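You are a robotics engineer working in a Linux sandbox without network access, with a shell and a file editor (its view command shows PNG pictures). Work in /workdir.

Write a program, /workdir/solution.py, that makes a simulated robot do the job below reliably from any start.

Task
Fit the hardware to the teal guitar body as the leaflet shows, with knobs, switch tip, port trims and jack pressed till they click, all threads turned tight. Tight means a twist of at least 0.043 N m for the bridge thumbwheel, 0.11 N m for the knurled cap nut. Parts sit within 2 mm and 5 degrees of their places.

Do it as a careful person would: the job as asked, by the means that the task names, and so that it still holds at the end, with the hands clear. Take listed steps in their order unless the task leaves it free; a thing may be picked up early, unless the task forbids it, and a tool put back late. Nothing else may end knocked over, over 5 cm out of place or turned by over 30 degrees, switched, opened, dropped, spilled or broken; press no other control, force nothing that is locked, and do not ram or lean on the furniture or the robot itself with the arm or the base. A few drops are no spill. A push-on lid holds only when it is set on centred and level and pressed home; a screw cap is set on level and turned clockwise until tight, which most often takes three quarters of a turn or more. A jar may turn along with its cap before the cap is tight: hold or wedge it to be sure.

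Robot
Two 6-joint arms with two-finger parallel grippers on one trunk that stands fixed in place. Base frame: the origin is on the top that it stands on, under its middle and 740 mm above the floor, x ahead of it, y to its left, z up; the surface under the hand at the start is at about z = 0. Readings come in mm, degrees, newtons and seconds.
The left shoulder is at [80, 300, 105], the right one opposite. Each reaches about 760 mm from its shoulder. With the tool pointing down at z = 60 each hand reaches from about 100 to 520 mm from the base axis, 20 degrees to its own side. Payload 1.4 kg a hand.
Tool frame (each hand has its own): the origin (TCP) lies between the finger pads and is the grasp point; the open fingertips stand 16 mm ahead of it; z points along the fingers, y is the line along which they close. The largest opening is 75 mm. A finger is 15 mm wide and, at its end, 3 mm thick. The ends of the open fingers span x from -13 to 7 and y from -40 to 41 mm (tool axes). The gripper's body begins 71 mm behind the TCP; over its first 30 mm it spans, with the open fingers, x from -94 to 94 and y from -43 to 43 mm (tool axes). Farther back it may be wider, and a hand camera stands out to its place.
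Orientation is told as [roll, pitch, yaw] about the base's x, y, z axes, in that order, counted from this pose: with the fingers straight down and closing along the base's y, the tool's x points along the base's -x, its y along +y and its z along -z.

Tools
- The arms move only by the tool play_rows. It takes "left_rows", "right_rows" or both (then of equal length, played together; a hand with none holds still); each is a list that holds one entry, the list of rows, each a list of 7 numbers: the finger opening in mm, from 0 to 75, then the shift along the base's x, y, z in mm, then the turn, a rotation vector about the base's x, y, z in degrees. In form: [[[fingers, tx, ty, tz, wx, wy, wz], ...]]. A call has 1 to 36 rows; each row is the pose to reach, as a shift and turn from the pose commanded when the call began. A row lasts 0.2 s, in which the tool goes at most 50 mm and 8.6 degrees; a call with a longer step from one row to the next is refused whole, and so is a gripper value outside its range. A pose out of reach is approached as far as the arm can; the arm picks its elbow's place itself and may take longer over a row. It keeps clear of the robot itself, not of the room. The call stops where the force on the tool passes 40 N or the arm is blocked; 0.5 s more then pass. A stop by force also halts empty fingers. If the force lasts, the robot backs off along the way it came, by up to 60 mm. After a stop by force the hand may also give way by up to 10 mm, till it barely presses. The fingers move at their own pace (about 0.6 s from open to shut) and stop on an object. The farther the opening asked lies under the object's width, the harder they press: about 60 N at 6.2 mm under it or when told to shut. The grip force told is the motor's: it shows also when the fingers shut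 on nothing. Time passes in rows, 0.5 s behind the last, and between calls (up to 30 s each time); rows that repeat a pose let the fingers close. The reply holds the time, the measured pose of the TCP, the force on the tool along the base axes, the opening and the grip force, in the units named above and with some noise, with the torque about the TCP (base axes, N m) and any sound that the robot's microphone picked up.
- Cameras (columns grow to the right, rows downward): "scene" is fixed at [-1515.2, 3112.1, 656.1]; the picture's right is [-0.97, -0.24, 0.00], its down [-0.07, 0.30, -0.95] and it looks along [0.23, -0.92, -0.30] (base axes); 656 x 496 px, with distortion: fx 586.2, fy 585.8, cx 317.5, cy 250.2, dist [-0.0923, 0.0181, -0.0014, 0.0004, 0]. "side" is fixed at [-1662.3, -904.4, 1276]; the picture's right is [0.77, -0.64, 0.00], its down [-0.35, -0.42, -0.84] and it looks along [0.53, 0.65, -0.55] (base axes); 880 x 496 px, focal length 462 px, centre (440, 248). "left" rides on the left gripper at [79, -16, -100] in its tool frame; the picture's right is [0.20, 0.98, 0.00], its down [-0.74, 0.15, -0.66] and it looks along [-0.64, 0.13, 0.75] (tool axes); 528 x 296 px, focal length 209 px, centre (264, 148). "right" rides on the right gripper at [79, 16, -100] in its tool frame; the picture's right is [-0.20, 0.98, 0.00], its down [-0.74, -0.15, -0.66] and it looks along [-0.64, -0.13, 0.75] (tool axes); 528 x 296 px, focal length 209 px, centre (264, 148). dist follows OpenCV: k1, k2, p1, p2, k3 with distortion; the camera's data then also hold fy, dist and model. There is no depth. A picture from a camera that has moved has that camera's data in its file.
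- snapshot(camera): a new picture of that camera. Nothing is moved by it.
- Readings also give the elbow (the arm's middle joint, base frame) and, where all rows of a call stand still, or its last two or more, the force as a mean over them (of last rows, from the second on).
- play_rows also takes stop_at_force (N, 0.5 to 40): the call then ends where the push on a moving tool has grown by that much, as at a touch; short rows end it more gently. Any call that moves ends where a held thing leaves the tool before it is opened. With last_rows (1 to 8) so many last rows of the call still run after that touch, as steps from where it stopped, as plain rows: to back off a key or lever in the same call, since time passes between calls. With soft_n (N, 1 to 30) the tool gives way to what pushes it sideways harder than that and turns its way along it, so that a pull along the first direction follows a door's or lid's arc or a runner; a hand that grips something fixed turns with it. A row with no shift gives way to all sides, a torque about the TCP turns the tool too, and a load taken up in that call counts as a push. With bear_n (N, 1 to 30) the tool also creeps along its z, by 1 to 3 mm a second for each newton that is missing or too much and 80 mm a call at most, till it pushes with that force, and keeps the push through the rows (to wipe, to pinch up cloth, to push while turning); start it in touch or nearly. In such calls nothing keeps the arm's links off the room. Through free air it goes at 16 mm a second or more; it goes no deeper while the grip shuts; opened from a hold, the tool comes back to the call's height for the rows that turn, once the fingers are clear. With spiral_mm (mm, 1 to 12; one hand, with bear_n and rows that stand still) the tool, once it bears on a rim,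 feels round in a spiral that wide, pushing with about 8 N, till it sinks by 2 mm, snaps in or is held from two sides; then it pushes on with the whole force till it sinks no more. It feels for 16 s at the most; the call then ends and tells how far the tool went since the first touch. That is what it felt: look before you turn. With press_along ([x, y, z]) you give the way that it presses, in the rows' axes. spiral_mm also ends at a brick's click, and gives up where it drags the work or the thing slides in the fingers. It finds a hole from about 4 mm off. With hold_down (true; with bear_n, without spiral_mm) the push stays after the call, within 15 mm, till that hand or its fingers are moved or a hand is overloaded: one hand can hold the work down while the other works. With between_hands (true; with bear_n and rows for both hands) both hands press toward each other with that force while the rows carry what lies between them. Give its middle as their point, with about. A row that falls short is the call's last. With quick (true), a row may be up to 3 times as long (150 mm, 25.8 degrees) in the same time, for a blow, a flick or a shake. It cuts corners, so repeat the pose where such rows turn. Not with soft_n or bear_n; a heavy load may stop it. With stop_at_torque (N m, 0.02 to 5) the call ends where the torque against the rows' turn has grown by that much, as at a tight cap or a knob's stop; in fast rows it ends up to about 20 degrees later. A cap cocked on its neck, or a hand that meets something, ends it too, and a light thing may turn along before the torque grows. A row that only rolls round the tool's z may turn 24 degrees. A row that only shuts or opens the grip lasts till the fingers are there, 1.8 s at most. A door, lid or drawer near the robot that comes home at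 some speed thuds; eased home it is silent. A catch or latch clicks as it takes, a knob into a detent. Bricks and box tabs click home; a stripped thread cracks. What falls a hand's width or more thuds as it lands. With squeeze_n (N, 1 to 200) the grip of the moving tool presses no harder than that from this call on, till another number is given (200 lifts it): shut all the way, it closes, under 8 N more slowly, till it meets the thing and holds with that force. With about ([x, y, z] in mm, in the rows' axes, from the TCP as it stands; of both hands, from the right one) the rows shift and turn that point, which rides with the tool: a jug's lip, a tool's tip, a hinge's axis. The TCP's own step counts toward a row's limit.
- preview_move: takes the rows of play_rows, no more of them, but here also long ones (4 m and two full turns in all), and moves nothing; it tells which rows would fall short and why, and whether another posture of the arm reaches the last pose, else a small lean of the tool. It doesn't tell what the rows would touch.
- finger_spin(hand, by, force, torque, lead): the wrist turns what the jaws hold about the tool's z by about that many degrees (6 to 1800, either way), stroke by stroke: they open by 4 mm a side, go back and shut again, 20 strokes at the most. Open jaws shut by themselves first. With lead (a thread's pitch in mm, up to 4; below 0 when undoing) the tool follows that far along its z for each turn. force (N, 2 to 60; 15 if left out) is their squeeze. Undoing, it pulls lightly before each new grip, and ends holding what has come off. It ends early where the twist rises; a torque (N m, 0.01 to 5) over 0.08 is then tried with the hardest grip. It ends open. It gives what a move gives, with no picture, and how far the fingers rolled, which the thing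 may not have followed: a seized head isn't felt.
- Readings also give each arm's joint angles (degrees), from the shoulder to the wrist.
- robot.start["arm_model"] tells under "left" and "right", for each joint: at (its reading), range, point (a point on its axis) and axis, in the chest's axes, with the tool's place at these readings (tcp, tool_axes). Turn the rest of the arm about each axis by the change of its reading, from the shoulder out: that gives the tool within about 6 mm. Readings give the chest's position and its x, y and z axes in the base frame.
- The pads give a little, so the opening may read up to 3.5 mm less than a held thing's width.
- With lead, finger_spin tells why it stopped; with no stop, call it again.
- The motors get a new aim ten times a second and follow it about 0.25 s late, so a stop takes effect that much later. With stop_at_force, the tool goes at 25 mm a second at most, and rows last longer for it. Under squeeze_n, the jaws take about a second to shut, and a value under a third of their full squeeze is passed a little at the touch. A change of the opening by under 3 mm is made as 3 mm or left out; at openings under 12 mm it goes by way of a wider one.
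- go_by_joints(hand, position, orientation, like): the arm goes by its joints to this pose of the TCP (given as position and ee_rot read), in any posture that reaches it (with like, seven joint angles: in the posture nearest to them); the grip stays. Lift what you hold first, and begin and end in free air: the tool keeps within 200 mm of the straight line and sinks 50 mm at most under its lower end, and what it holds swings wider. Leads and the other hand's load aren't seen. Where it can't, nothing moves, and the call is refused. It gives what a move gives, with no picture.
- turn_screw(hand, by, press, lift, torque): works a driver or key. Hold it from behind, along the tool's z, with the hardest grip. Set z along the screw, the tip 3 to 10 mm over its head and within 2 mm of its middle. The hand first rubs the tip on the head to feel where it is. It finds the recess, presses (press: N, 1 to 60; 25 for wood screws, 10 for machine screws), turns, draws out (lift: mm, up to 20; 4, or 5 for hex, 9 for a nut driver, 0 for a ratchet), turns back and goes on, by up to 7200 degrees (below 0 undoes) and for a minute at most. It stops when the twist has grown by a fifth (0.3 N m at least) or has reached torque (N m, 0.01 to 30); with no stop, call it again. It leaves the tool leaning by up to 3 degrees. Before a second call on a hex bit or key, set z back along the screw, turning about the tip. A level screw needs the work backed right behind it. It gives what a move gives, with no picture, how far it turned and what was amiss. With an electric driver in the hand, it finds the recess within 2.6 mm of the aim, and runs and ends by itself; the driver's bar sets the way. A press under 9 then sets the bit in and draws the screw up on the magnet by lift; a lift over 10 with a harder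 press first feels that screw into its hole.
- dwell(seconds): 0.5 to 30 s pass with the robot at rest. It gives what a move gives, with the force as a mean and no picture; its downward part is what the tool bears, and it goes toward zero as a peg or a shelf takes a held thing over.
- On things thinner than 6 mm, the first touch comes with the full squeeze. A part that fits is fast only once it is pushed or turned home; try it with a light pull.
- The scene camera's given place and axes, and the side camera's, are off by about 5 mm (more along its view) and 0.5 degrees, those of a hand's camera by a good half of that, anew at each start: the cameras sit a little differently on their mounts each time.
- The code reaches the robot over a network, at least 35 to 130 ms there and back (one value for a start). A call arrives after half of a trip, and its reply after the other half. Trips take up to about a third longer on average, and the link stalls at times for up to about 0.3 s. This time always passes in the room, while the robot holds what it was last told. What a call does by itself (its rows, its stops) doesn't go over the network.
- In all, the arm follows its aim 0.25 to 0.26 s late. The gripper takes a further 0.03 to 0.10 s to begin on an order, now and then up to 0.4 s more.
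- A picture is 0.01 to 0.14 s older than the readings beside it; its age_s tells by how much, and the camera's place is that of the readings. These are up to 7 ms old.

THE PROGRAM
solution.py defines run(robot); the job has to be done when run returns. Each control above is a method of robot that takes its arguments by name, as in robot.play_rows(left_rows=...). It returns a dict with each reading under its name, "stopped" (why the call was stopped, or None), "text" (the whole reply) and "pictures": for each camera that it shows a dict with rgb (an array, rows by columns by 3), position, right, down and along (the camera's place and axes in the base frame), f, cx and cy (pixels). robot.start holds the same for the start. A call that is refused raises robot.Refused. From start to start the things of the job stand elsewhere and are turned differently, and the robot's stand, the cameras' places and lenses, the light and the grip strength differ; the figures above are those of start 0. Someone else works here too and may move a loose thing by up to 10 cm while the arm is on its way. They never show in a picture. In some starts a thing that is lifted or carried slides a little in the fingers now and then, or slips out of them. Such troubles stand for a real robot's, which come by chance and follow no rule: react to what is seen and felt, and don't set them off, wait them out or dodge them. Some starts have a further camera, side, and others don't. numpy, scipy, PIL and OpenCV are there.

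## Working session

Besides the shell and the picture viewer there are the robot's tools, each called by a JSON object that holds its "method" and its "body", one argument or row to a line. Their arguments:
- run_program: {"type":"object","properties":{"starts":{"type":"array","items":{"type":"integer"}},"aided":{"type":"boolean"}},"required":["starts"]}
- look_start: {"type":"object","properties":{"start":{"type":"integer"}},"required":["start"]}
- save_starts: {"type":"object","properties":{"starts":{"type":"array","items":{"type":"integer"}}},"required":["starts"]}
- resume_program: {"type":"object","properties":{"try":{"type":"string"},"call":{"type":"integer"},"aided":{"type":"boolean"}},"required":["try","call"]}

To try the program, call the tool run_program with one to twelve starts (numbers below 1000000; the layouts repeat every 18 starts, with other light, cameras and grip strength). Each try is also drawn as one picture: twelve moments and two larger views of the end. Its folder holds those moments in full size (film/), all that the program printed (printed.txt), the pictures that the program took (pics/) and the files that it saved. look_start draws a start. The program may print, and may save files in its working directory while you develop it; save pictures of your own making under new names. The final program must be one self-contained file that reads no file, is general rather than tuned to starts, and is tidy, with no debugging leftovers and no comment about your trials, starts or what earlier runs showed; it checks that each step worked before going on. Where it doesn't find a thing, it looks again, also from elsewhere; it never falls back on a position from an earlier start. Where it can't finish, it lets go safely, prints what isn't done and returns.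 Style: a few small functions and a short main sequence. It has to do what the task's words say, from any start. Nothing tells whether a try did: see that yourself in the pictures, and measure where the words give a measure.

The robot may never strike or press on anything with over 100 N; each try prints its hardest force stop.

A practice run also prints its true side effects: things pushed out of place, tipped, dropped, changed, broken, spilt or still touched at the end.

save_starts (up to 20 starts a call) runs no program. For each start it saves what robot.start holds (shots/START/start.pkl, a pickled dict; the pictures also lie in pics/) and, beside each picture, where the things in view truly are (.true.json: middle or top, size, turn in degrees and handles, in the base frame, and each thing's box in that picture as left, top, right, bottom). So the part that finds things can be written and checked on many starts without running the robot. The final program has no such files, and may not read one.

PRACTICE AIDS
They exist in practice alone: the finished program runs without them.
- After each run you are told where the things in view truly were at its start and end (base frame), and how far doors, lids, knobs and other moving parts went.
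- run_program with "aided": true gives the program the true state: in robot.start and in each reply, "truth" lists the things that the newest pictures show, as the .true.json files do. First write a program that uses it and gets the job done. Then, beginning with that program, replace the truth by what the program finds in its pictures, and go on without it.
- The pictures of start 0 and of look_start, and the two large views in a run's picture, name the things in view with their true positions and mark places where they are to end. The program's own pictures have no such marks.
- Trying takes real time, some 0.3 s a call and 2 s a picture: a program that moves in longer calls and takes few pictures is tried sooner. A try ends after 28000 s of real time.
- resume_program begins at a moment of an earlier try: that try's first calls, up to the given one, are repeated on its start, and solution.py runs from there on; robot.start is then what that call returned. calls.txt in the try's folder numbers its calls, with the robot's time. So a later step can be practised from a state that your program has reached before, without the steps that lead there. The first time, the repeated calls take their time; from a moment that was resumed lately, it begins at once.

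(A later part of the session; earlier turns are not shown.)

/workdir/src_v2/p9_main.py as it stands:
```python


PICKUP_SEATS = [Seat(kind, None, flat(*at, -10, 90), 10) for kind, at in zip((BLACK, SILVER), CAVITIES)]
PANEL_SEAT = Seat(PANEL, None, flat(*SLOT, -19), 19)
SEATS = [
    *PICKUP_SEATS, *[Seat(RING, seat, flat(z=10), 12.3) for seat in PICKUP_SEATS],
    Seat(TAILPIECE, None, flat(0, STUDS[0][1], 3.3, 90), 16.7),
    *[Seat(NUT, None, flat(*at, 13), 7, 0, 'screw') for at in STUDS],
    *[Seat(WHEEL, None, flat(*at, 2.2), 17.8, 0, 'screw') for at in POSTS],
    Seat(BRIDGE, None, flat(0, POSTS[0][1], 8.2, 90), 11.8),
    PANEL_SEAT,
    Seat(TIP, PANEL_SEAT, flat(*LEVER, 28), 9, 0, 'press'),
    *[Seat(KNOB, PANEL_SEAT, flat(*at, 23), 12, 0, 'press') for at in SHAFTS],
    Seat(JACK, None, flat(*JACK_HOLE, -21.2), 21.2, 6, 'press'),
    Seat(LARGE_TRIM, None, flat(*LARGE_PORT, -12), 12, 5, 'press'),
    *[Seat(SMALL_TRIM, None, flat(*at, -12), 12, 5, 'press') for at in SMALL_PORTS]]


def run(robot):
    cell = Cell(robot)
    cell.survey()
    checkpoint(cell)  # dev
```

```bash
cd /workdir; cat src/p5_scene.py src/p7_cell.py
```

```text
# ------------------------------------------------------------------------------------ the bench

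CORNER, EXTENT = np.array([-300, -1150]), np.array([1250, 2300])
FREE_RADIUS = 440
SURE = 0.7   # the share of its edges that proves a thing
FIXTURES = [drum(0, 0, 55, [0, 60], None), drum(0, 0, 32, [0, 800], None),
            *[piece for y in (300, -300) for piece in (block(60, y, 40, 105, 5, [0, 25], None),
                                                       drum(60, y, 55, [0, 165], None))]]


def cells(size):
    """The middles of the bench's cells of this size, as rows along x."""
    return (CORNER + size * (grid(*map(np.arange, EXTENT // size)) + 0.5)).reshape(*EXTENT // size, 2)


def disc(radius):
    return cv2.getStructuringElement(cv2.MORPH_ELLIPSE, (2 * radius + 1,) * 2)


class Terrain:
    """The heights of everything on the bench, with three widths of margin around it."""
    NARROW, WIDE, VERY_WIDE = range(3)

    def __init__(self, walls, solids):
        heights = np.kron(walls, np.ones((5, 5), np.float32))
        for points in sorted(solids, key=lambda points: points[:, 2].max()):
            paint(heights, (points[:, 1::-1] - CORNER[::-1]) / 2, float(points[:, 2].max()))
        heights = np.maximum(heights, np.kron(walls, np.ones((5, 5), np.float32)))
        self.maps = [cv2.dilate(heights, disc(radius)) for radius in (1, 4, 20)]

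    def clearance(self, points, margin):
        """How high the lowest of each set of points is above what lies under it."""
        index = np.clip((points[..., :2] - CORNER) // 2, 0, EXTENT // 2 - 1).astype(int)
        return (points[..., 2] - self.maps[margin][index[..., 0], index[..., 1]]).min(-1)


@dataclass(eq=False)
class Thing:
    """Something on the bench. Things that ride on one another share a place; loose parts have a rest."""
    kind: Kind
    place: Place
    offset: np.ndarray
    rest: Rest = None
    shape: list = None

    @property
    def pose(self):
        return self.place.pose @ self.offset


def model_of(things):
    things = sorted(things, key=lambda thing: thing.kind is BODY or -thing.pose[2, 3] - thing.kind.height)
    return [(thing.shape or thing.kind.shape, thing.pose) for thing in things]


def things_at(rest, level):
    """The thing that rests at a level pose, and what it carries."""
    place = Place(level)
    riders = [Thing(kind, place, offset, UPRIGHTS[kind]) for kind, offset in PEGS if rest.kind is BOARD]
    return [Thing(rest.kind, place, rest.pose, rest), *riders]


def match_model(view, model, frame, doubt, reach=10):
    """Finds a model near where it is expected, given the doubt about the camera's pose."""
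    distance, angle = 3 * doubt
    start = slide(view, model, frame[:3, 3], int(min(reach + view.f * np.radians(angle), 36)))
    lever = distance + np.radians(angle) * norm(frame[:3, 3] - view.camera[:3, 3])
    spread = 10 + lever, 10 + lever, 1 + lever, 0.3 + angle, 0.3 + angle, 3 + angle
    return fit(view, model, frame, spread, (10, 7, 5, 3, 2, 1.5) if angle > 1.5 else (4, 3, 2, 1.5, 1.5), start)


def seek_body(view, model, doubt):
    """Finds the guitar body anywhere in a picture, by what breaks its lacquer; gives its pose and the match."""
    teal = view.teal() & (view.hidden == 0)
    if teal.sum() < 1500:
        return np.eye(4), Match(np.eye(4))
    middle = view.on_level(np.median(np.argwhere(teal), 0)[::-1], BODY_TOP)
    pixels = view.project(middle + raised_to(grid(*[np.arange(-360, 361, 4)] * 2), 0))
    image = np.where(view.shows(pixels), view.at(teal, pixels) * 2 - 1, 0).astype(np.float32).reshape(181, 181)
    trials = []
    for yaw in range(0, 360, 6):
        pattern = np.zeros((101, 101), np.float32)
        for shape, T in model[::-1]:
            for piece in shape[::-1]:
                paint(pattern, carry(flat(yaw=yaw) @ T, piece.points)[:, 1::-1] / 4 + 50.5, 0.3 if piece is BODY.shape[-1] else -1)
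        _, score, _, at = cv2.minMaxLoc(cv2.matchTemplate(image, pattern, cv2.TM_CCORR))
        trials.append((score, flat(*middle + (4 * at[1] - 160, 4 * at[0] - 160, 0), yaw)))
    doubt = np.maximum(doubt, (1, 0.6))
    return max(((T, match_model(view, moved(T, model), T, doubt)) for _, T in sorted(trials, key=lambda t: -t[0])[:3]),
               key=lambda found: found[1].support * min(found[1].count, 300))


def blobs(bare, view, known):
    """The outlines of the whole, unexplained patches on the bench top."""
    odd = cv2.morphologyEx((~bare).astype(np.uint8) & ~view.shadow(known, 2), cv2.MORPH_CLOSE, disc(1))
    for outline in cv2.findContours(odd & ~view.hidden, cv2.RETR_EXTERNAL, cv2.CHAIN_APPROX_NONE)[0]:
        pixels = outline[:, 0] + 0.5
        if cv2.contourArea(outline) > 25 and view.shows(pixels[:, None] + grid((-1, 1), (-1, 1)), 1).all():
            yield hull_of((pixels[:, None] + grid((-0.2, 0.2), (-0.2, 0.2))).reshape(-1, 2))


def middle_of(hull):
    moments = cv2.moments(hull)
    return np.array([moments['m10'], moments['m01']]) / moments['m00']


def cover_with(view, hull, rest):
    """Lays a resting thing over a patch in all its turns; gives the overlaps and level poses, best first."""
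    points = np.vstack([carry(thing.offset, thing.kind.points) for thing in things_at(rest, np.eye(4))])
    z, area, trials = points[:, 2].max() / 2, cv2.contourArea(hull), []
    middle = view.on_level(middle_of(hull), z)
    for yaw in np.arange(0, 360 / rest.turns, 5) if rest.turns < ROUND else [0]:
        level = flat(*middle[:2], 0, yaw)
        for _ in range(2):
            outline = hull_of(view.project(carry(level, points)))
            if not 0.4 < cv2.contourArea(outline) / area < 2.5:
                break
            level = pose(middle - view.on_level(middle_of(outline), z)) @ level
        else:
            common = cv2.intersectConvexConvex(outline, hull)[0]
            trials.append((common / (area + cv2.contourArea(outline) - common), level))
    return sorted(trials, key=lambda trial: -trial[0])


def identify(view, hull, rests):
    """The things that a patch shows, or none."""
    best, found = 0.3, []
    if norm(view.on_level(middle_of(hull), 10) - view.camera[:3, 3]) > 520:
        return found
    patch = np.zeros_like(view.hidden)
    paint(patch, hull, 1)
    colour, glare = view.colour[patch > 0].mean(0), (view.rgb[patch > 0, 1] > 235).mean()
    for rest in rests:
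        likeness = np.exp(-0.5 * norm((colour - COLOURS[rest.kind]) / (0.6, 0.2, 0.22 + glare)) ** 4)
        for overlap, level in cover_with(view, hull, rest)[:1] if likeness > best else []:
            for turn in (0, 180)[:(overlap > 0.5) * (1 + (rest.turns == 1))]:
                things = things_at(rest, level @ flat(yaw=turn))
                model = model_of(things)
                start = slide(view, model, level[:3, 3], 2 + int(np.sqrt(cv2.contourArea(hull)) * (1 - overlap)))
                match = fit(view, model, level, (9, 9, 0.01, 0.01, 0.01, 6), (4, 3, 2, 1.5), start)
                note('cand', rest.kind.name, rest.turns, level[:2, 3], overlap, match.support, match.count, likeness, colour)  # dev
                if likeness * overlap * match.support > best:
                    best, found = likeness * overlap * match.support, things_at(rest, match.move @ things[0].place.pose)
                    found[0].place.merit = best
    return found


class Scene:
    """What is known of the bench: the things on it, and where its top is bare."""

    def __init__(self, gauges):
        self.gauges, self.things, self.empty_pegs = gauges, [], []
        self.bare = np.zeros(EXTENT // 10, bool)

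    def find(self, kind):
        return [thing for thing in self.things if thing.kind is kind]

    def loose(self, kind):
        return [thing for thing in self.find(kind) if thing.rest]

    def remove(self, things):
        self.things = [thing for thing in self.things if thing not in things]

    def take(self, thing):
        """Notes that a thing was picked up."""
        self.remove([thing])
        self.empty_pegs += [peg[1, 3] for _, peg in PEGS if np.array_equal(peg, thing.offset)]

    def lacking(self, kind):
        return len(self.find(kind)) < STOCK.get(kind, sum(rider is kind for rider, _ in PEGS))

    def group(self, place):
        return [thing for thing in self.things if thing.place is place]

    def without(self, view, place):
        """A view that leaves out all but what is at a place."""
        return view.behind(model_of(thing for thing in self.things if thing.place is not place))

    def sight(self, arm, view, place, level, match):
        """Takes in that a picture shows a place at match.move @ level; a place that has moved is renewed."""
        level = match.move @ level
        sighting = arm.joints, arm.ways, inv(level) @ view.camera, arm.gauge.weight(match)
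        surprise = arm.gauge.surprise((place, *sighting))
        note('sight', self.group(place)[-1].kind.name, match.support, match.count, surprise, step_to(place.pose, level))  # dev
        if surprise > 6:
            group, place = self.group(place), Place(flat(*level[:2, 3], place.first[2, 3], yaw_of(level)))
            for thing in group:
                thing.place = place
        arm.gauge.sightings.append((place, *sighting))
        place.merit = max(place.merit, 0.3)
        return place

    def recognise(self, arm, view):
        """Finds the known things in a picture and refines the gauges by them; gives how well each place shows."""
        doubt, seen = arm.gauge.camera_doubt(arm.joints), {}
        for place in dict.fromkeys(thing.place for thing in self.things):
            model, own = model_of(self.group(place)), self.without(view, place)
            farthest, fewest = (650, 150) if model[-1][0] is BODY.shape else (480, 20)
            if norm(place.pose[:3, 3] - view.camera[:3, 3]) < farthest and len(own.edges(model)[0]) >= fewest:
                match = match_model(own, model, place.pose, doubt)
                if match.support > 0.45 and match.count >= fewest:
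                    seen[self.sight(arm, view, place, place.pose, match)] = match.support
                else:  # dev
                    note('unmatched', self.group(place)[-1].kind.name, match.support, match.count)  # dev
        if not any(body.place in seen for body in self.find(BODY)):
            models = [moved(inv(body.pose), model_of(self.group(body.place))) for body in self.find(BODY)]
            level, match = seek_body(view, models[0] if models else [(BODY.shape, np.eye(4))], doubt)
            if match.support > 0.55 and match.count > 220:
                self.things += [] if models else [Thing(BODY, Place(level), np.eye(4))]
                seen[self.sight(arm, view, self.find(BODY)[0].place, level, match)] = match.support
        adjust(self.gauges)
        view.camera = arm.camera
        return seen

    def forget(self, view, bare, seen):
        """Doubts, and in the end forgets, the things in whose place a picture shows the bare bench."""
        for thing in [thing for thing in self.things if thing.rest and thing.place not in seen]:
            covered = view.shadow(model_of([thing]), 0) > 0
            if covered.sum() > 60 and view.shows(view.project(carry(thing.pose, thing.kind.points))).all():
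                thing.place.merit *= 0.25 if bare[covered].mean() > 0.8 else 1
                if bare[covered].mean() > 0.8: note('gone', thing.kind.name, thing.pose[:2, 3], thing.place.merit)  # dev
        self.remove([thing for thing in self.things if thing.place.merit < 0.07])

    def admit(self, arm, view, things, seen):
        """Takes in newly identified things, unless something surer is known to lie there."""
        place = things[0].place
        match = match_model(view, model_of(things), place.pose, arm.gauge.camera_doubt(arm.joints), 1)
        rivals = [thing for thing in self.things if thing.rest and seen.get(thing.place, 0) < SURE
                  and norm(thing.place.pose[:2, 3] - place.pose[:2, 3]) < 30]
        if any(seen.get(rival.place, 0) > match.support - 0.07 for rival in rivals):
            return
        for rival in rivals:
            rival.place.merit *= 0.9
        if match.support > 0.4 and all(rival.place.merit < place.merit for rival in rivals):
            note('new', things[0].kind.name, place.pose[:2, 3], yaw_of(place.pose), place.merit)  # dev
            self.remove(rivals)
            self.things += things[:1] + [rider for rider in things[1:] if rider.offset[1, 3] not in self.empty_pegs]
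            seen[self.sight(arm, view, place, place.pose, match)] = match.support

    def discover(self, arm, view, seen):
        """Takes in what is gone from a picture, what is new in it, and where the bench is bare."""
        if arm.gauge.camera_doubt(arm.joints)[1] > 0.7:
            return
        bare, points = view.bare(), raised_to(cells(10), 0)
        self.forget(view, bare, seen)
        known = model_of(thing for thing in self.things if seen.get(thing.place, 0) >= SURE or not thing.rest)
        rests = [rest for rest in RESTS if rest.kind in STOCK or self.find(BOARD) and self.lacking(rest.kind)]
        for hull in blobs(bare, view, known):
            self.bare &= norm(points - view.on_level(middle_of(hull), 0)) >= 16 * (cv2.contourArea(hull) > 60)
            if things := identify(view, hull, rests):
                self.admit(arm, view, things, seen)
        adjust(self.gauges, 1)
        pixels, depths = view.project(points), view.depth(points)
        bare = cv2.erode(bare | view.shadow([(FIXTURES, np.eye(4)), *model_of(self.things)], 3), disc(1))
        self.bare |= view.shows(pixels) & (view.at(bare, pixels) > 0) & (depths > 50) & (depths < 650)

    def islands(self):
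        """The patches that were never seen bare, short of those too large for a part."""
        _, labels, sizes, _ = cv2.connectedComponentsWithStats(cv2.morphologyEx(
            (~self.bare).astype(np.uint8), cv2.MORPH_OPEN, np.ones((2, 2))), connectivity=4)
        return [cells(10)[labels == k] for k in range(1, len(sizes)) if max(sizes[k, 2:4]) < 34]

    def terrain(self, others=()):
        """Where the top was never seen bare, beyond the arms' free ground, something tall is assumed."""
        near = np.min([norm(cells(10) - shoulder[:2, 3]) for shoulder in SHOULDERS.values()], 0) < FREE_RADIUS
        unknown = cv2.medianBlur((~self.bare & ~near).astype(np.uint8), 5)
        walls = unknown * np.minimum(90 + 20 * cv2.distanceTransform(unknown, cv2.DIST_L2, 3), 300)
        solids = [carry(T, piece.points) for shape, T in [(FIXTURES, np.eye(4)), *model_of(self.things)]
                  for piece in shape if piece.solid]
        return Terrain(walls, [*solids, *others])


# ------------------------------------------------------------------------------------ looking around

SURVEY_CELLS = raised_to(grid(np.arange(40, 720, 25), np.arange(-1000, 1001, 25)), 10)


def near(T, radius):
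    return ramp(norm(SURVEY_CELLS[:, :2] - T[:2, 3]), radius + 25, radius - 25)


def outlooks(arm, count=900):
    """Tool poses from which to look around, how well each shows each cell of the bench, and how fresh it is."""
    random, tools, covers = np.random.default_rng(0), [], []
    view = View(arm.robot.start['pictures'][arm.name], arm.gauge.mount).behind([(hand_shape(12), np.eye(4))], 14)
    while len(tools) < count:
        swing, radius, z, turn, tilt, bank = random.uniform((-70, 200, 120, -100, -35, -25), (100, 520, 260, 100, 30, 25))
        base = arm.gauge.shoulder @ flat(yaw=swing * arm.side)
        tool = aimed((*carry(base, (radius, 0, 0))[:2], z), swing * arm.side + turn, tilt, bank)
        if room_in(solve_joints(inv(arm.gauge.shoulder) @ tool)) > 8:
            view.camera = tool @ arm.gauge.mount
            rays = SURVEY_CELLS - view.camera[:3, 3]
            shown = view.shows(view.project(SURVEY_CELLS), 22) & (view.depth(SURVEY_CELLS) > 50)
            tools.append(tool)
            covers.append(shown * ramp(norm(rays), 540, 260) * ramp(-rays[:, 2] / norm(rays), 0.3, 0.6))
    return np.array(tools), np.array(covers, np.float32), np.ones(count)


class Cell:
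    """Both arms and what they know of the bench. One arm works at a time, the other is parked."""

    def __init__(self, robot):
        self.arms = [Arm(robot, name) for name in SHOULDERS]
        self.scene = Scene([arm.gauge for arm in self.arms])
        self.outlooks = {arm: outlooks(arm) for arm in self.arms}
        self.unseen, self.parked, self.fitted = np.ones(len(SURVEY_CELLS)), set(), {}

    @property
    def body(self):
        return self.scene.find(BODY)[0]

    def terrain(self, arm):
        """What an arm has to keep clear of, with the other one where it is parked."""
        return self.scene.terrain([solid for other in self.parked - {arm} for solid in other.outlines()])

    def park(self, arm):
        if arm not in self.parked:
            arm.travel(self.terrain(arm), np.array([100 * arm.side, 0, 90, 70, 0, 0]))
            self.parked.add(arm)

    def travel(self, arm, joints):
        for other in self.arms:
            if other is not arm:
                self.park(other)
        self.parked.discard(arm)
        arm.travel(self.terrain(arm), joints)

    def look(self, arm):
        """Takes a picture and learns all that it shows; gives the view and the places seen."""
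        arm.correction = np.eye(4)
        view = arm.view()
        around = view.behind([(arm.load.kind.shape, arm.part)], 5) if arm.load else view
        seen = self.scene.recognise(arm, around)
        self.scene.discover(arm, around, seen)
        view.camera = arm.camera
        note('look', arm.name, arm.joints, arm.gauge.camera_doubt(arm.joints), len(seen))  # dev
        dump(self, arm, view)  # dev
        return view, seen

    def look_out(self, arm, worth, least=0):
        """Looks from an outlook that is near and worth much, and more than least; gives the view."""
        tools, covers, fresh = self.outlooks[arm]
        joints, worth = arm.gauge.joints_for(tools), worth * fresh
        order = np.argsort(-worth * np.sqrt(arm.gauge.camera_doubt(joints)[1]) / (200 + norm(joints - arm.joints)))[:200]
        clear = np.minimum(*arm.clearances(self.terrain(arm), joints[order], 75, Terrain.WIDE))
        for best in order[(clear > 55) & (room_in(joints[order]) > 3) & (worth[order] > least)][:5]:
            fresh[best] *= 0.2
            try:
                arm.opening = arm.opening if arm.load else 75 if len(arm.gauge.finger_sightings) < 4 else 12
                self.travel(arm, joints[best])
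            except Trouble:
                continue
            view, _ = self.look(arm)
            self.unseen *= 1 - 0.95 * covers[best]
            return view
        return None

    def look_at(self, arm, wanted, least=0):
        return self.look_out(arm, self.outlooks[arm][1] @ wanted, least)

    def find_body(self):
        teal = np.zeros(len(SURVEY_CELLS))
        for arm in [self.arms[k // 3 % 2] for k in range(18)]:
            view = self.look_at(arm, (self.unseen + 0.1) * (SURVEY_CELLS[:, 0] > 150) + 20 * teal)
            if self.scene.find(BODY):
                return arm
            if view:
                pixels = view.project(SURVEY_CELLS)
                teal = np.where(view.shows(pixels), view.at(view.teal(), pixels), teal)
        raise Trouble('the guitar body was not found')

    def sweep(self, arm, wanted, least, done=lambda: False):
        """Looks over those of the wanted cells that were not seen lately."""
        for _ in range(14):
            if done() or not self.look_at(arm, self.unseen * wanted, least):
                break

    def study_islands(self, done, around, radius):
        """Looks at each unexplained patch within a radius so that all of it is in the picture."""
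        tried = np.zeros((0, 2))
        while not done() and len(tried) < 16:
            choices = []
            for island in self.scene.islands():
                tries = (norm(tried - island.mean(0)) < 50).sum()
                wanted = (norm(SURVEY_CELLS[:, None, :2] - island).min(1) < 20) & (near(around, radius + 40) > 0)
                for arm in self.arms if tries < 3 and wanted.any() else []:
                    worth = self.outlooks[arm][1][:, wanted].min(1)
                    urge = worth.max() * min(len(island), 12) * 0.3 ** tries * (1 if arm in self.parked else 2)
                    choices.append((urge, arm, worth, island.mean(0)))
            if not choices:
                break
            _, arm, worth, middle = max(choices, key=lambda choice: choice[0])
            note('island', middle, worth.max())  # dev
            tried = np.vstack([tried, middle])
            self.look_out(arm, worth ** 2)

    def survey(self):
        """Finds the body, gauges each arm by it, and looks the bench over."""
        first = self.find_body()
        self.unseen[:] = 1
        for arm in sorted(self.arms, key=lambda arm: arm is not first):
            for _ in range(10):
                if sum(sighting[0] is self.body.place for sighting in arm.gauge.sightings) < 5:
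                    self.look_at(arm, near(self.body.pose, 130))
            self.sweep(arm, near(self.body.pose, 680) * (0.2 + 0.8 * (SURVEY_CELLS[:, 1] * arm.side > 0)), 5)
        self.study_islands(lambda: not any(map(self.scene.lacking, STOCK)), self.body.pose, 900)

    def search(self, kind, around):
        """Looks for a loose thing in ever wider circles around a pose, then at all unexplained patches."""
        def done():
            return bool(self.scene.loose(kind))

        for radius in (130, 330, 1500):
            self.unseen[:] = 1
            for arm in sorted(self.arms, key=lambda arm: (arm in self.parked, -arm.side * around[1, 3])):
                self.sweep(arm, near(around, radius), 4, done)
            self.study_islands(done, around, radius)
        if not done():
            raise Trouble(f'no {kind.name} was found')
```

```bash
cd /workdir; cat src/p6_arm.py
```

```text
# ------------------------------------------------------------------------------------ the arms

SOFTNESS = np.array([0.13, 0.13, 0.13, 3.3, 3.3, 3.3])   # degrees that each joint yields to 1 N m
UNREAD_FLEX = 0.15                                       # mm that the tool seems to sink under 1 N


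def read_pose(reply, name):
    T = flat(*reply[name + '_position'])
    T[:3, :3] = Rotation.from_euler('xyz', reply[name + '_ee_rot'], degrees=True).as_matrix()
    return T @ DOWN


def camera_pose(picture):
    T = flat(*picture['position'])
    T[:3, :3] = Rotation.from_matrix(np.array([picture[axis] for axis in ('right', 'down', 'along')]).T).as_matrix()
    return T


@dataclass
class Load:
    """A part taken up from a rest; hold is its pose in the tool's frame, felt tells if a touch has confirmed that."""
    rest: Rest
    hold: np.ndarray
    width: float
    felt: bool = False

    @property
    def kind(self):
        return self.rest.kind


class Arm:
    """One arm. All poses that it takes and gives are true ones, as far as the gauge and the last look tell."""

    def __init__(self, robot, name):
        self.robot, self.name, self.side = robot, name, 1 if name == 'left' else -1
        mount = inv(read_pose(robot.start, name)) @ camera_pose(robot.start['pictures'][name])
        self.gauge = Gauge(SHOULDERS[name], mount)
        self.joints, self.ways, self.correction = np.zeros(6), np.zeros(6), np.eye(4)
        self.opening, self.load, self.clicks, self.cast = 75, None, 0, np.array([4.75, 0, 0])
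        self.take(robot.start)

    def take(self, reply):
        self.reading, self.gap = read_pose(reply, self.name), reply[self.name + '_finger_gap']
        self.force, self.moment = np.array(reply[self.name + '_ft_force']), np.array(reply[self.name + '_moment'])
        self.clicks += any(sound in str(reply.get('heard')) for sound in ('snap', 'click'))
        self.went_by(solve_joints(inv(self.gauge.shoulder) @ self.reading))

    def went_by(self, joints):
        """Follows which side of its play each joint is on."""
        self.ways, self.joints = np.clip(self.ways + (joints - self.joints) / 0.12, -1, 1), joints

    @property
    def tool(self):
        return self.correction @ self.gauge.frames(self.joints, self.ways)[-1, 0]

    @property
    def camera(self):
        return self.tool @ self.gauge.mount

    @property
    def part(self):
        return self.tool @ self.load.hold

    def view(self):
        """A new picture, with the hand itself left out."""
        view = View(self.robot.snapshot(camera=self.name)['pictures'][self.name], self.camera)
        if len(self.gauge.finger_sightings) < 8 and not self.load:
            self.see_fingers(view)
        view = view.behind([(hand_shape(self.gap), self.tool)], 2 if self.gauge.finger_sightings else 8)
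        self.cast = view.balance(self.cast)
        return view

    def see_fingers(self, view):
        """Learns how the camera sits on the hand."""
        model = [(hand_shape(self.gap), self.tool)]
        match = fit(view, model, view.camera, (3, 3, 5, 0.3, 0.3, 0.3), (9, 6, 4, 3, 2, 1.5))
        note('fingers', match.support, match.count, twist(inv(view.camera) @ match.move @ view.camera))  # dev
        if match.support > 0.5:
            self.gauge.finger_sightings.append((inv(match.move @ self.tool) @ view.camera, self.gauge.weight(match)))
            adjust([self.gauge], 3)
            view.camera = self.camera

    def play(self, steps, **options):
        """Plays shifts and turns from where the tool is; gives the reply."""
        rows = [[float(self.opening), *map(float, step)] for step in steps]
        try:
            reply = self.robot.play_rows(**{self.name + '_rows': [rows]}, **options)
        except self.robot.Refused as refusal:
            raise Trouble(f'a move was refused: {refusal}') from refusal
        self.take(reply)
        return reply

    def steps_by(self, path):
        return [step_to(self.reading, T) for T in self.gauge.shoulder @ chain(path)[-1]]

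    def joints_for(self, tools):
        """The readings at which the tool will have these poses when it comes straight from here."""
        tools = inv(self.correction) @ tools
        ways = np.clip(self.ways + (self.gauge.joints_for(tools, self.ways) - self.joints) / 0.12, -1, 1)
        return self.gauge.joints_for(tools, ways)

    def reach(self, tool, pace=12, **options):
        """Goes straight to a pose, by pace mm a row; gives the reply."""
        joints = self.joints_for(tool)
        if room_in(joints)[0] < -1.5:
            raise Trouble('a pose is out of reach')
        step = self.steps_by(joints)[0]
        count = int(min(max(norm(step[:3]) / pace, norm(step[3:]) / 5), 34)) + 1
        return self.play([step * min(k / count, 1) for k in range(1, count + 2)], **options)

    def rise(self, height):
        """Moves the command straight up or down, also while the tool presses on something."""
        self.check(self.reach(flat(z=height) @ self.tool, 6))

    def push(self, distance, give=3.3):
        """Lowers the tool by distance, or until it lags its command by give; gives the lag."""
        end, lag = self.tool[2, 3] - distance, 0
        while (left := self.tool[2, 3] - end) > 0.5 and lag < give - 0.7:
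            step = max(min(left + 0.4, give - lag), 1.5)
            lag += step - self.tool[2, 3]
            self.rise(-step)
            lag = max(lag + self.tool[2, 3], -1)
            note('push', step, 'left', self.tool[2, 3] - end, 'lag', lag, self.force)  # dev
        return lag

    def strained(self, tool, point, force):
        """The command under which the tool, held up in a pose, presses straight down at a point with a force."""
        joints = self.gauge.joints_for(inv(self.correction) @ tool, self.ways)[0]
        frames = self.gauge.frames(joints)[:6, 0]
        axes = np.einsum('jab,jb->ja', frames[:, :3, :3], AXES)
        joints = joints + SOFTNESS * (np.cross(point - frames[:, :3, 3], (0, 0, -force / 1000)) * axes).sum(1)
        return self.gauge.shoulder @ chain(joints)[-1][0]

    def press(self, point, most):
        """Presses down at a point, harder where nothing gives, up to a force or a click; then eases off."""
        start, clicks, force, command = self.tool, self.clicks, 7, self.reading

        def aim(height, push):
            target = self.strained(flat(z=self.tool[2, 3] - start[2, 3] + height) @ start, point, push)
            self.check(self.play([step_to(command, target) * share for share in (0.3, 0.6, 0.9, 1, 1)]))
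            return target

        for _ in range(14):
            height = self.tool[2, 3]
            command = aim(-0.7, force)
            stalled = height - self.tool[2, 3] < 1.4
            note('press', force, self.tool[2, 3] - start[2, 3], step_to(start, self.tool)[:2], self.force, self.clicks - clicks)  # dev
            if self.clicks > clicks or self.force[2] > 33 or stalled and force >= most:
                break
            force += 5 * stalled
        aim(1 + UNREAD_FLEX * force, 0)

    def settle(self, tool, tolerance=0.5, tries=5):
        """Goes to a pose and corrects till it is there."""
        for _ in range(tries):
            miss = step_to(self.tool, tool)
            size = norm(miss * (1, 1, 0.6, 0.8, 0.8, 0.8))
            if size < tolerance:
                break
            self.check(self.reach(stepped(self.tool, miss * (1 if size > 2 else 0.7))))

    def grip(self, opening, **options):
        self.opening = opening
        return self.play([np.zeros(6)], **options)

    def check(self, reply):
        if reply['stopped']:
            raise Trouble(f"the {self.name} arm was stopped: {reply['stopped']}")

    def above(self, joints, height):
        """The posture higher up: straight up where the arm can, else by its shoulder."""
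        joints = np.ravel(joints)
        tool = self.gauge.frames(joints)[-1, 0]
        straight = self.gauge.joints_for(flat(z=height) @ tool)[0]
        lift = np.degrees(height / norm(tool[:2, 3] - self.gauge.shoulder[:2, 3]))
        return straight if room_in(straight) > 2 else joints - (0, lift, 0, 0, 0, 0)

    def clearances(self, terrain, joints, gap, margin=Terrain.NARROW, loaded=True):
        """How far the fingers with their load, and the rest of the arm, are above the terrain in each posture."""
        frames = self.gauge.frames(joints)
        fingers = finger_points(gap)
        if self.load and loaded:
            fingers = np.vstack([fingers, carry(self.load.hold, self.load.kind.points[::3])])
        links = np.concatenate([carry(frames[2], np.linspace(0, (245, 0, 60), 7)), carry(frames[4], [(0, 0, 0)])], 1)
        return (terrain.clearance(carry(frames[-1], fingers), margin),
                np.minimum(terrain.clearance(carry(frames[-1], palm_points(-16 * self.side)), Terrain.WIDE),
                           terrain.clearance(links, Terrain.VERY_WIDE) - 40))

    def path_to(self, terrain, goal, margin=25):
        """A way by the joints that keeps above the terrain, arching no higher than it has to."""
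        along = np.linspace(0, 1, 80)[:, None]
        for lift in (0, 5, 10, 16, 24, 35, 50):
            share = along if lift == 0 else along ** 2 * (3 - 2 * along)
            path = self.joints + share * (goal - self.joints)
            path[:, 1:2] -= lift * np.minimum(1.2 * np.sin(np.pi * along), 1)
            clear = np.minimum(*self.clearances(terrain, path, max(self.gap, self.opening), Terrain.WIDE))
            needed = np.minimum(margin, np.minimum(clear[0] + 150 * along, clear[-1] + 150 * (1 - along)) - 4)[:, 0]
            if (clear >= needed).all() and room_in(path[1:]).min() > -2:
                return path
        raise Trouble('no free way was found')

    def follow(self, path, **options):
        """Moves along rows of joint angles, or till it is stopped; gives the last reply."""
        tools = chain(path)[-1]
        steps = twist(inv(tools[:-1]) @ tools[1:])
        rows = np.r_[0, np.cumsum(np.maximum(norm(steps[:, :3]) / 36, norm(steps[:, 3:]) / 6.8) + 1e-6)]
        count = int(rows[-1]) + 3
        at = np.interp(np.arange(1, count + 1), [0, 2, count - 2, count], [0, 1, rows[-1] - 1, rows[-1]]
                       if count > 4 else np.array([0, 2, count - 2, count]) * rows[-1] / count)
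        path = np.array([np.interp(at, rows, column) for column in path.T]).T
        for part in np.array_split(path, count // 23 + 1):
            steps = self.steps_by(part)
            for joints in part[:-1]:
                self.went_by(joints)
            reply = self.play(steps + steps[-1:], **options)
            if reply['stopped']:
                break
        return reply

    def travel(self, terrain, goal):
        self.correction = np.eye(4)
        self.check(self.follow(self.path_to(terrain, goal)))

    def pass_through(self, tools, **options):
        """Moves through a row of poses near the place last looked at; gives the last reply."""
        return self.follow(np.array([self.joints, *self.gauge.joints_for(inv(self.correction) @ tools, self.ways)]), **options)

    def lift(self, height):
        self.check(self.reach(self.correction @ self.gauge.frames(self.above(self.joints, height))[-1, 0]))

    def outlines(self):
        """The arm as solids that the other one has to keep off."""
        frames = self.gauge.frames(self.joints)[:, 0]
        box = grid(*[(-45, 45)] * 3)
        return [carry(frames[-1], np.vstack([palm_points(0), finger_points(75)])),
                *[np.vstack([a[:3, 3] + box, b[:3, 3] + box]) for a, b in zip(frames[1:4], frames[2:5])]]
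```

```bash
cd /workdir; cat src/p8a_plan.py src/p9_main.py
```

```text
# ------------------------------------------------------------------------------------ planning

TILTS = (0, 7, 14, 21, 28, 34, 39, 43, 47, 50, -10, -20, -28, -35, -41)
NO_WAY = 1e6


def turned(T, turns):
    return np.array([T @ flat(yaw=yaw) for yaw in np.arange(turns) * 360 / turns])


def opened(width, by):
    return np.minimum(width + by, 75)


def holds_of(grips, lying=np.eye(4)):
    """The ways to hold a resting part: its poses in the tool's frame, its widths there, and their costs."""
    rows = [(inv(aimed(grip.point, grip.heading, tilt) @ flat(-np.clip(tilt / 4, -4, 4.5), 0, -FINGERTIP)) @ lying,
             grip.width, grip.cost) for grip in grips for tilt in TILTS]
    return map(np.array, zip(*rows))


def costs_of(arm, terrain, parts, holds, gaps):
    """How hard it is for an arm to have a part at each of these poses in each of these holds."""
    tools = parts[:, None] @ inv(holds)
    lean, gaps = 180 - tilt_of(tools), np.broadcast_to(gaps, len(holds))
    costs = np.full(lean.shape, NO_WAY)
    for gap in set(gaps):
        index = np.nonzero((gaps == gap) & (lean < 62) & (abs(tools[..., 2, 1]) < 0.2))
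        joints = arm.gauge.joints_for(tools[index])
        room = room_in(joints)
        index, joints, room = tuple(np.array(index)[:, room > 1]), joints[room > 1], room[room > 1]
        if len(joints):
            fingers, palm = arm.clearances(terrain, joints, gap, loaded=False)
            snug = arm.clearances(terrain, joints, gap + 6, loaded=False)[0] < -1.5
            costs[index] = (0.3 * lean[index] + 0.02 * lean[index] ** 2 + 60 * ramp(room, 18, 0) ** 2 + 30 * snug
                            + 40 * ramp(palm, 25, 0) + NO_WAY * ((fingers < -1.5) | (palm < 3)))
    return costs


def slant_of(arm, parts, holds):
    """How flatly the hand's camera looks at a held part: run over drop."""
    rays = (parts[:, None] @ inv(holds) @ arm.gauge.mount - parts[:, None])[..., :3, 3]
    return norm(rays[..., :2]) / np.maximum(rays[..., 2], 20)


def free_stops(terrain, rest):
    """Poses in which a part could rest on the bench with room for the fingers, in all turns at each spot."""
    spots = raised_to(grid(np.arange(60, 500, 36), np.arange(-720, 721, 36)), 0)
    around = raised_to(grid(*[np.linspace(-1, 1, 7)] * 2), 0)
    around = around[norm(around) < 1.1] * (rest.kind.radius + 14)
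    spots = spots[terrain.clearance(spots[:, None] + around, Terrain.WIDE) > -0.5]
    spots = spots[np.random.default_rng(0).permutation(len(spots))[:110]]
    return np.concatenate([turned(flat(*spot), ROUND) @ rest.pose for spot in spots])


@dataclass
class Plan:
    """A move of a thing by an arm: it is held as if turned by source, and goes to target, its goal if direct."""
    cost: float
    arm: Arm
    thing: Thing
    source: np.ndarray
    load: Load
    target: np.ndarray
    direct: bool


def plan_move(cell, thing, goal):
    """The easiest move that takes a part to its goal, or else to a spot from where that is easier."""
    kind, rest = thing.kind, thing.rest
    holds, widths, extras = holds_of(rest.grips, rest.pose)
    sources, goals = turned(thing.pose @ inv(rest.pose), rest.turns) @ rest.pose, turned(goal, kind.turns)
    terrains = {arm: cell.terrain(arm) for arm in cell.arms}
    picks = {arm: costs_of(arm, terrains[arm], sources, holds, opened(widths, 13)) + extras for arm in cell.arms}
    puts = {arm: 1.5 * costs_of(arm, terrains[arm], goals, holds, opened(widths, 9))
            + 35 * np.maximum(slant_of(arm, goals, holds) - 0.84, 0) for arm in cell.arms}

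    def best(arm, targets, costs, direct):
        total = costs + picks[arm].min(0)
        target, hold = np.unravel_index(total.argmin(), total.shape)
        source = sources[picks[arm][:, hold].argmin()]
        return Plan(total.min(), arm, thing, inv(thing.pose) @ source, Load(rest, holds[hold], widths[hold]),
                    targets[target], direct)

    plans = [best(arm, goals, puts[arm], True) for arm in cell.arms]
    if min(plan.cost for plan in plans) > 110:
        stops = free_stops(terrains[cell.arms[0]], rest)
        costs = {arm: costs_of(arm, terrains[arm], stops, holds, opened(widths, 13)) for arm in cell.arms}
        onward = np.min([(costs[arm] + extras + puts[arm].min(0)).min(1) for arm in cell.arms], 0)
        onward = np.tile(onward.reshape(-1, rest.turns, ROUND // rest.turns).min(1), rest.turns).reshape(-1, 1)
        plans += [best(arm, stops, costs[arm] + onward + 60, False) for arm in cell.arms]
    return min(plans, key=lambda plan: plan.cost)


def plan_aside(cell, arm):
    """A near pose on the bench in which the held part can be put down."""
    terrain = cell.terrain(arm)
    stops = free_stops(terrain, arm.load.rest)
    costs = costs_of(arm, terrain, stops, arm.load.hold[None], opened(arm.load.width, 13))[:, 0]
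    return stops[np.argmin(costs + 0.1 * norm(stops[:, :3, 3] - arm.part[:3, 3]))]


STRIDE = 4   # degrees between neighbouring stances


def stances(cell, T, grip, gap):
    """For each arm and tilt: the tool's poses for a grip, clockwise round the upright axis of T, and their costs."""
    holds, _, _ = holds_of([grip])
    parts = turned(T, 360 // STRIDE)[::-1]
    for arm in cell.arms:
        costs = costs_of(arm, cell.terrain(arm), parts, holds, gap)
        yield from ((arm, parts @ inv(hold), column) for hold, column in zip(holds, costs.T))


def plan_tap(cell, top):
    """The arm and the tool's pose with which the shut fingers best press on a point."""
    arm, tools, costs = min(stances(cell, top, Grip((0, 0, 1), 0, 0), 0), key=lambda stance: stance[2].min())
    if costs.min() >= NO_WAY:
        raise Trouble('there is no room to press')
    return arm, tools[costs.argmin()]


def plan_stroke(cell, thing):
    """The arm and the row of tool poses that make the longest easy stroke on a nut."""
    runs, grip = [], thing.kind.grips[0]
    for arm, tools, costs in stances(cell, thing.pose, grip, opened(grip.width, 9)):
        for first in range(len(costs)):
            index = np.arange(first, first + 200 // STRIDE) % len(costs)
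            index = index[:np.argmax(np.r_[costs[index], NO_WAY] > 150)]
            runs.append((np.sum(1 / (1 + costs[index] / 60)), arm, tools[index]))
    _, arm, tools = max(runs, key=lambda run: run[0])
    if len(tools) < 5:
        raise Trouble(f'there is no room to turn the {thing.kind.name}')
    return arm, tools


# ------------------------------------------------------------------------------------ the job

PICKUP_SEATS = [Seat(kind, None, flat(*at, -10, 90), 10, 2.5, lay_in) for kind, at in zip((BLACK, SILVER), CAVITIES)]
PANEL_SEAT = Seat(PANEL, None, flat(*SLOT, -18), 18, 2.5, lay_in)
SEATS = [
    *PICKUP_SEATS,
    *[Seat(RING, seat, flat(z=10), 12, 2.5, lay_in) for seat in PICKUP_SEATS],
    Seat(TAILPIECE, None, flat(0, STUDS[0][1], 3.3, 90), 16.7, 2.5, lay_in),
    *[Seat(NUT, None, flat(*at, 11.2), 8.8, 7.4, screw_on) for at in STUDS],
    *[Seat(WHEEL, None, flat(*at, 2.2), 17.8, 5.5, screw_on) for at in POSTS],
    Seat(BRIDGE, None, flat(0, POSTS[0][1], 7.8, 90), 12.2, 2.5, lay_in),
    PANEL_SEAT,
    Seat(TIP, PANEL_SEAT, flat(*LEVER, 26), 11, 8, click_in),
    *[Seat(KNOB, PANEL_SEAT, flat(*at, 22.3), 12.4, 9.4, click_in) for at in SHAFTS],
    Seat(JACK, None, flat(*JACK_HOLE, -21), 21, 14, click_in, 6),
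    Seat(LARGE_TRIM, None, flat(*LARGE_PORT, -12), 12, 9, click_in, 5),
    *[Seat(SMALL_TRIM, None, flat(*at, -12), 12, 9, click_in, 5) for at in SMALL_PORTS]]


def run(robot):
    cell = Cell(robot)
    cell.survey()
    checkpoint(cell)  # dev
```

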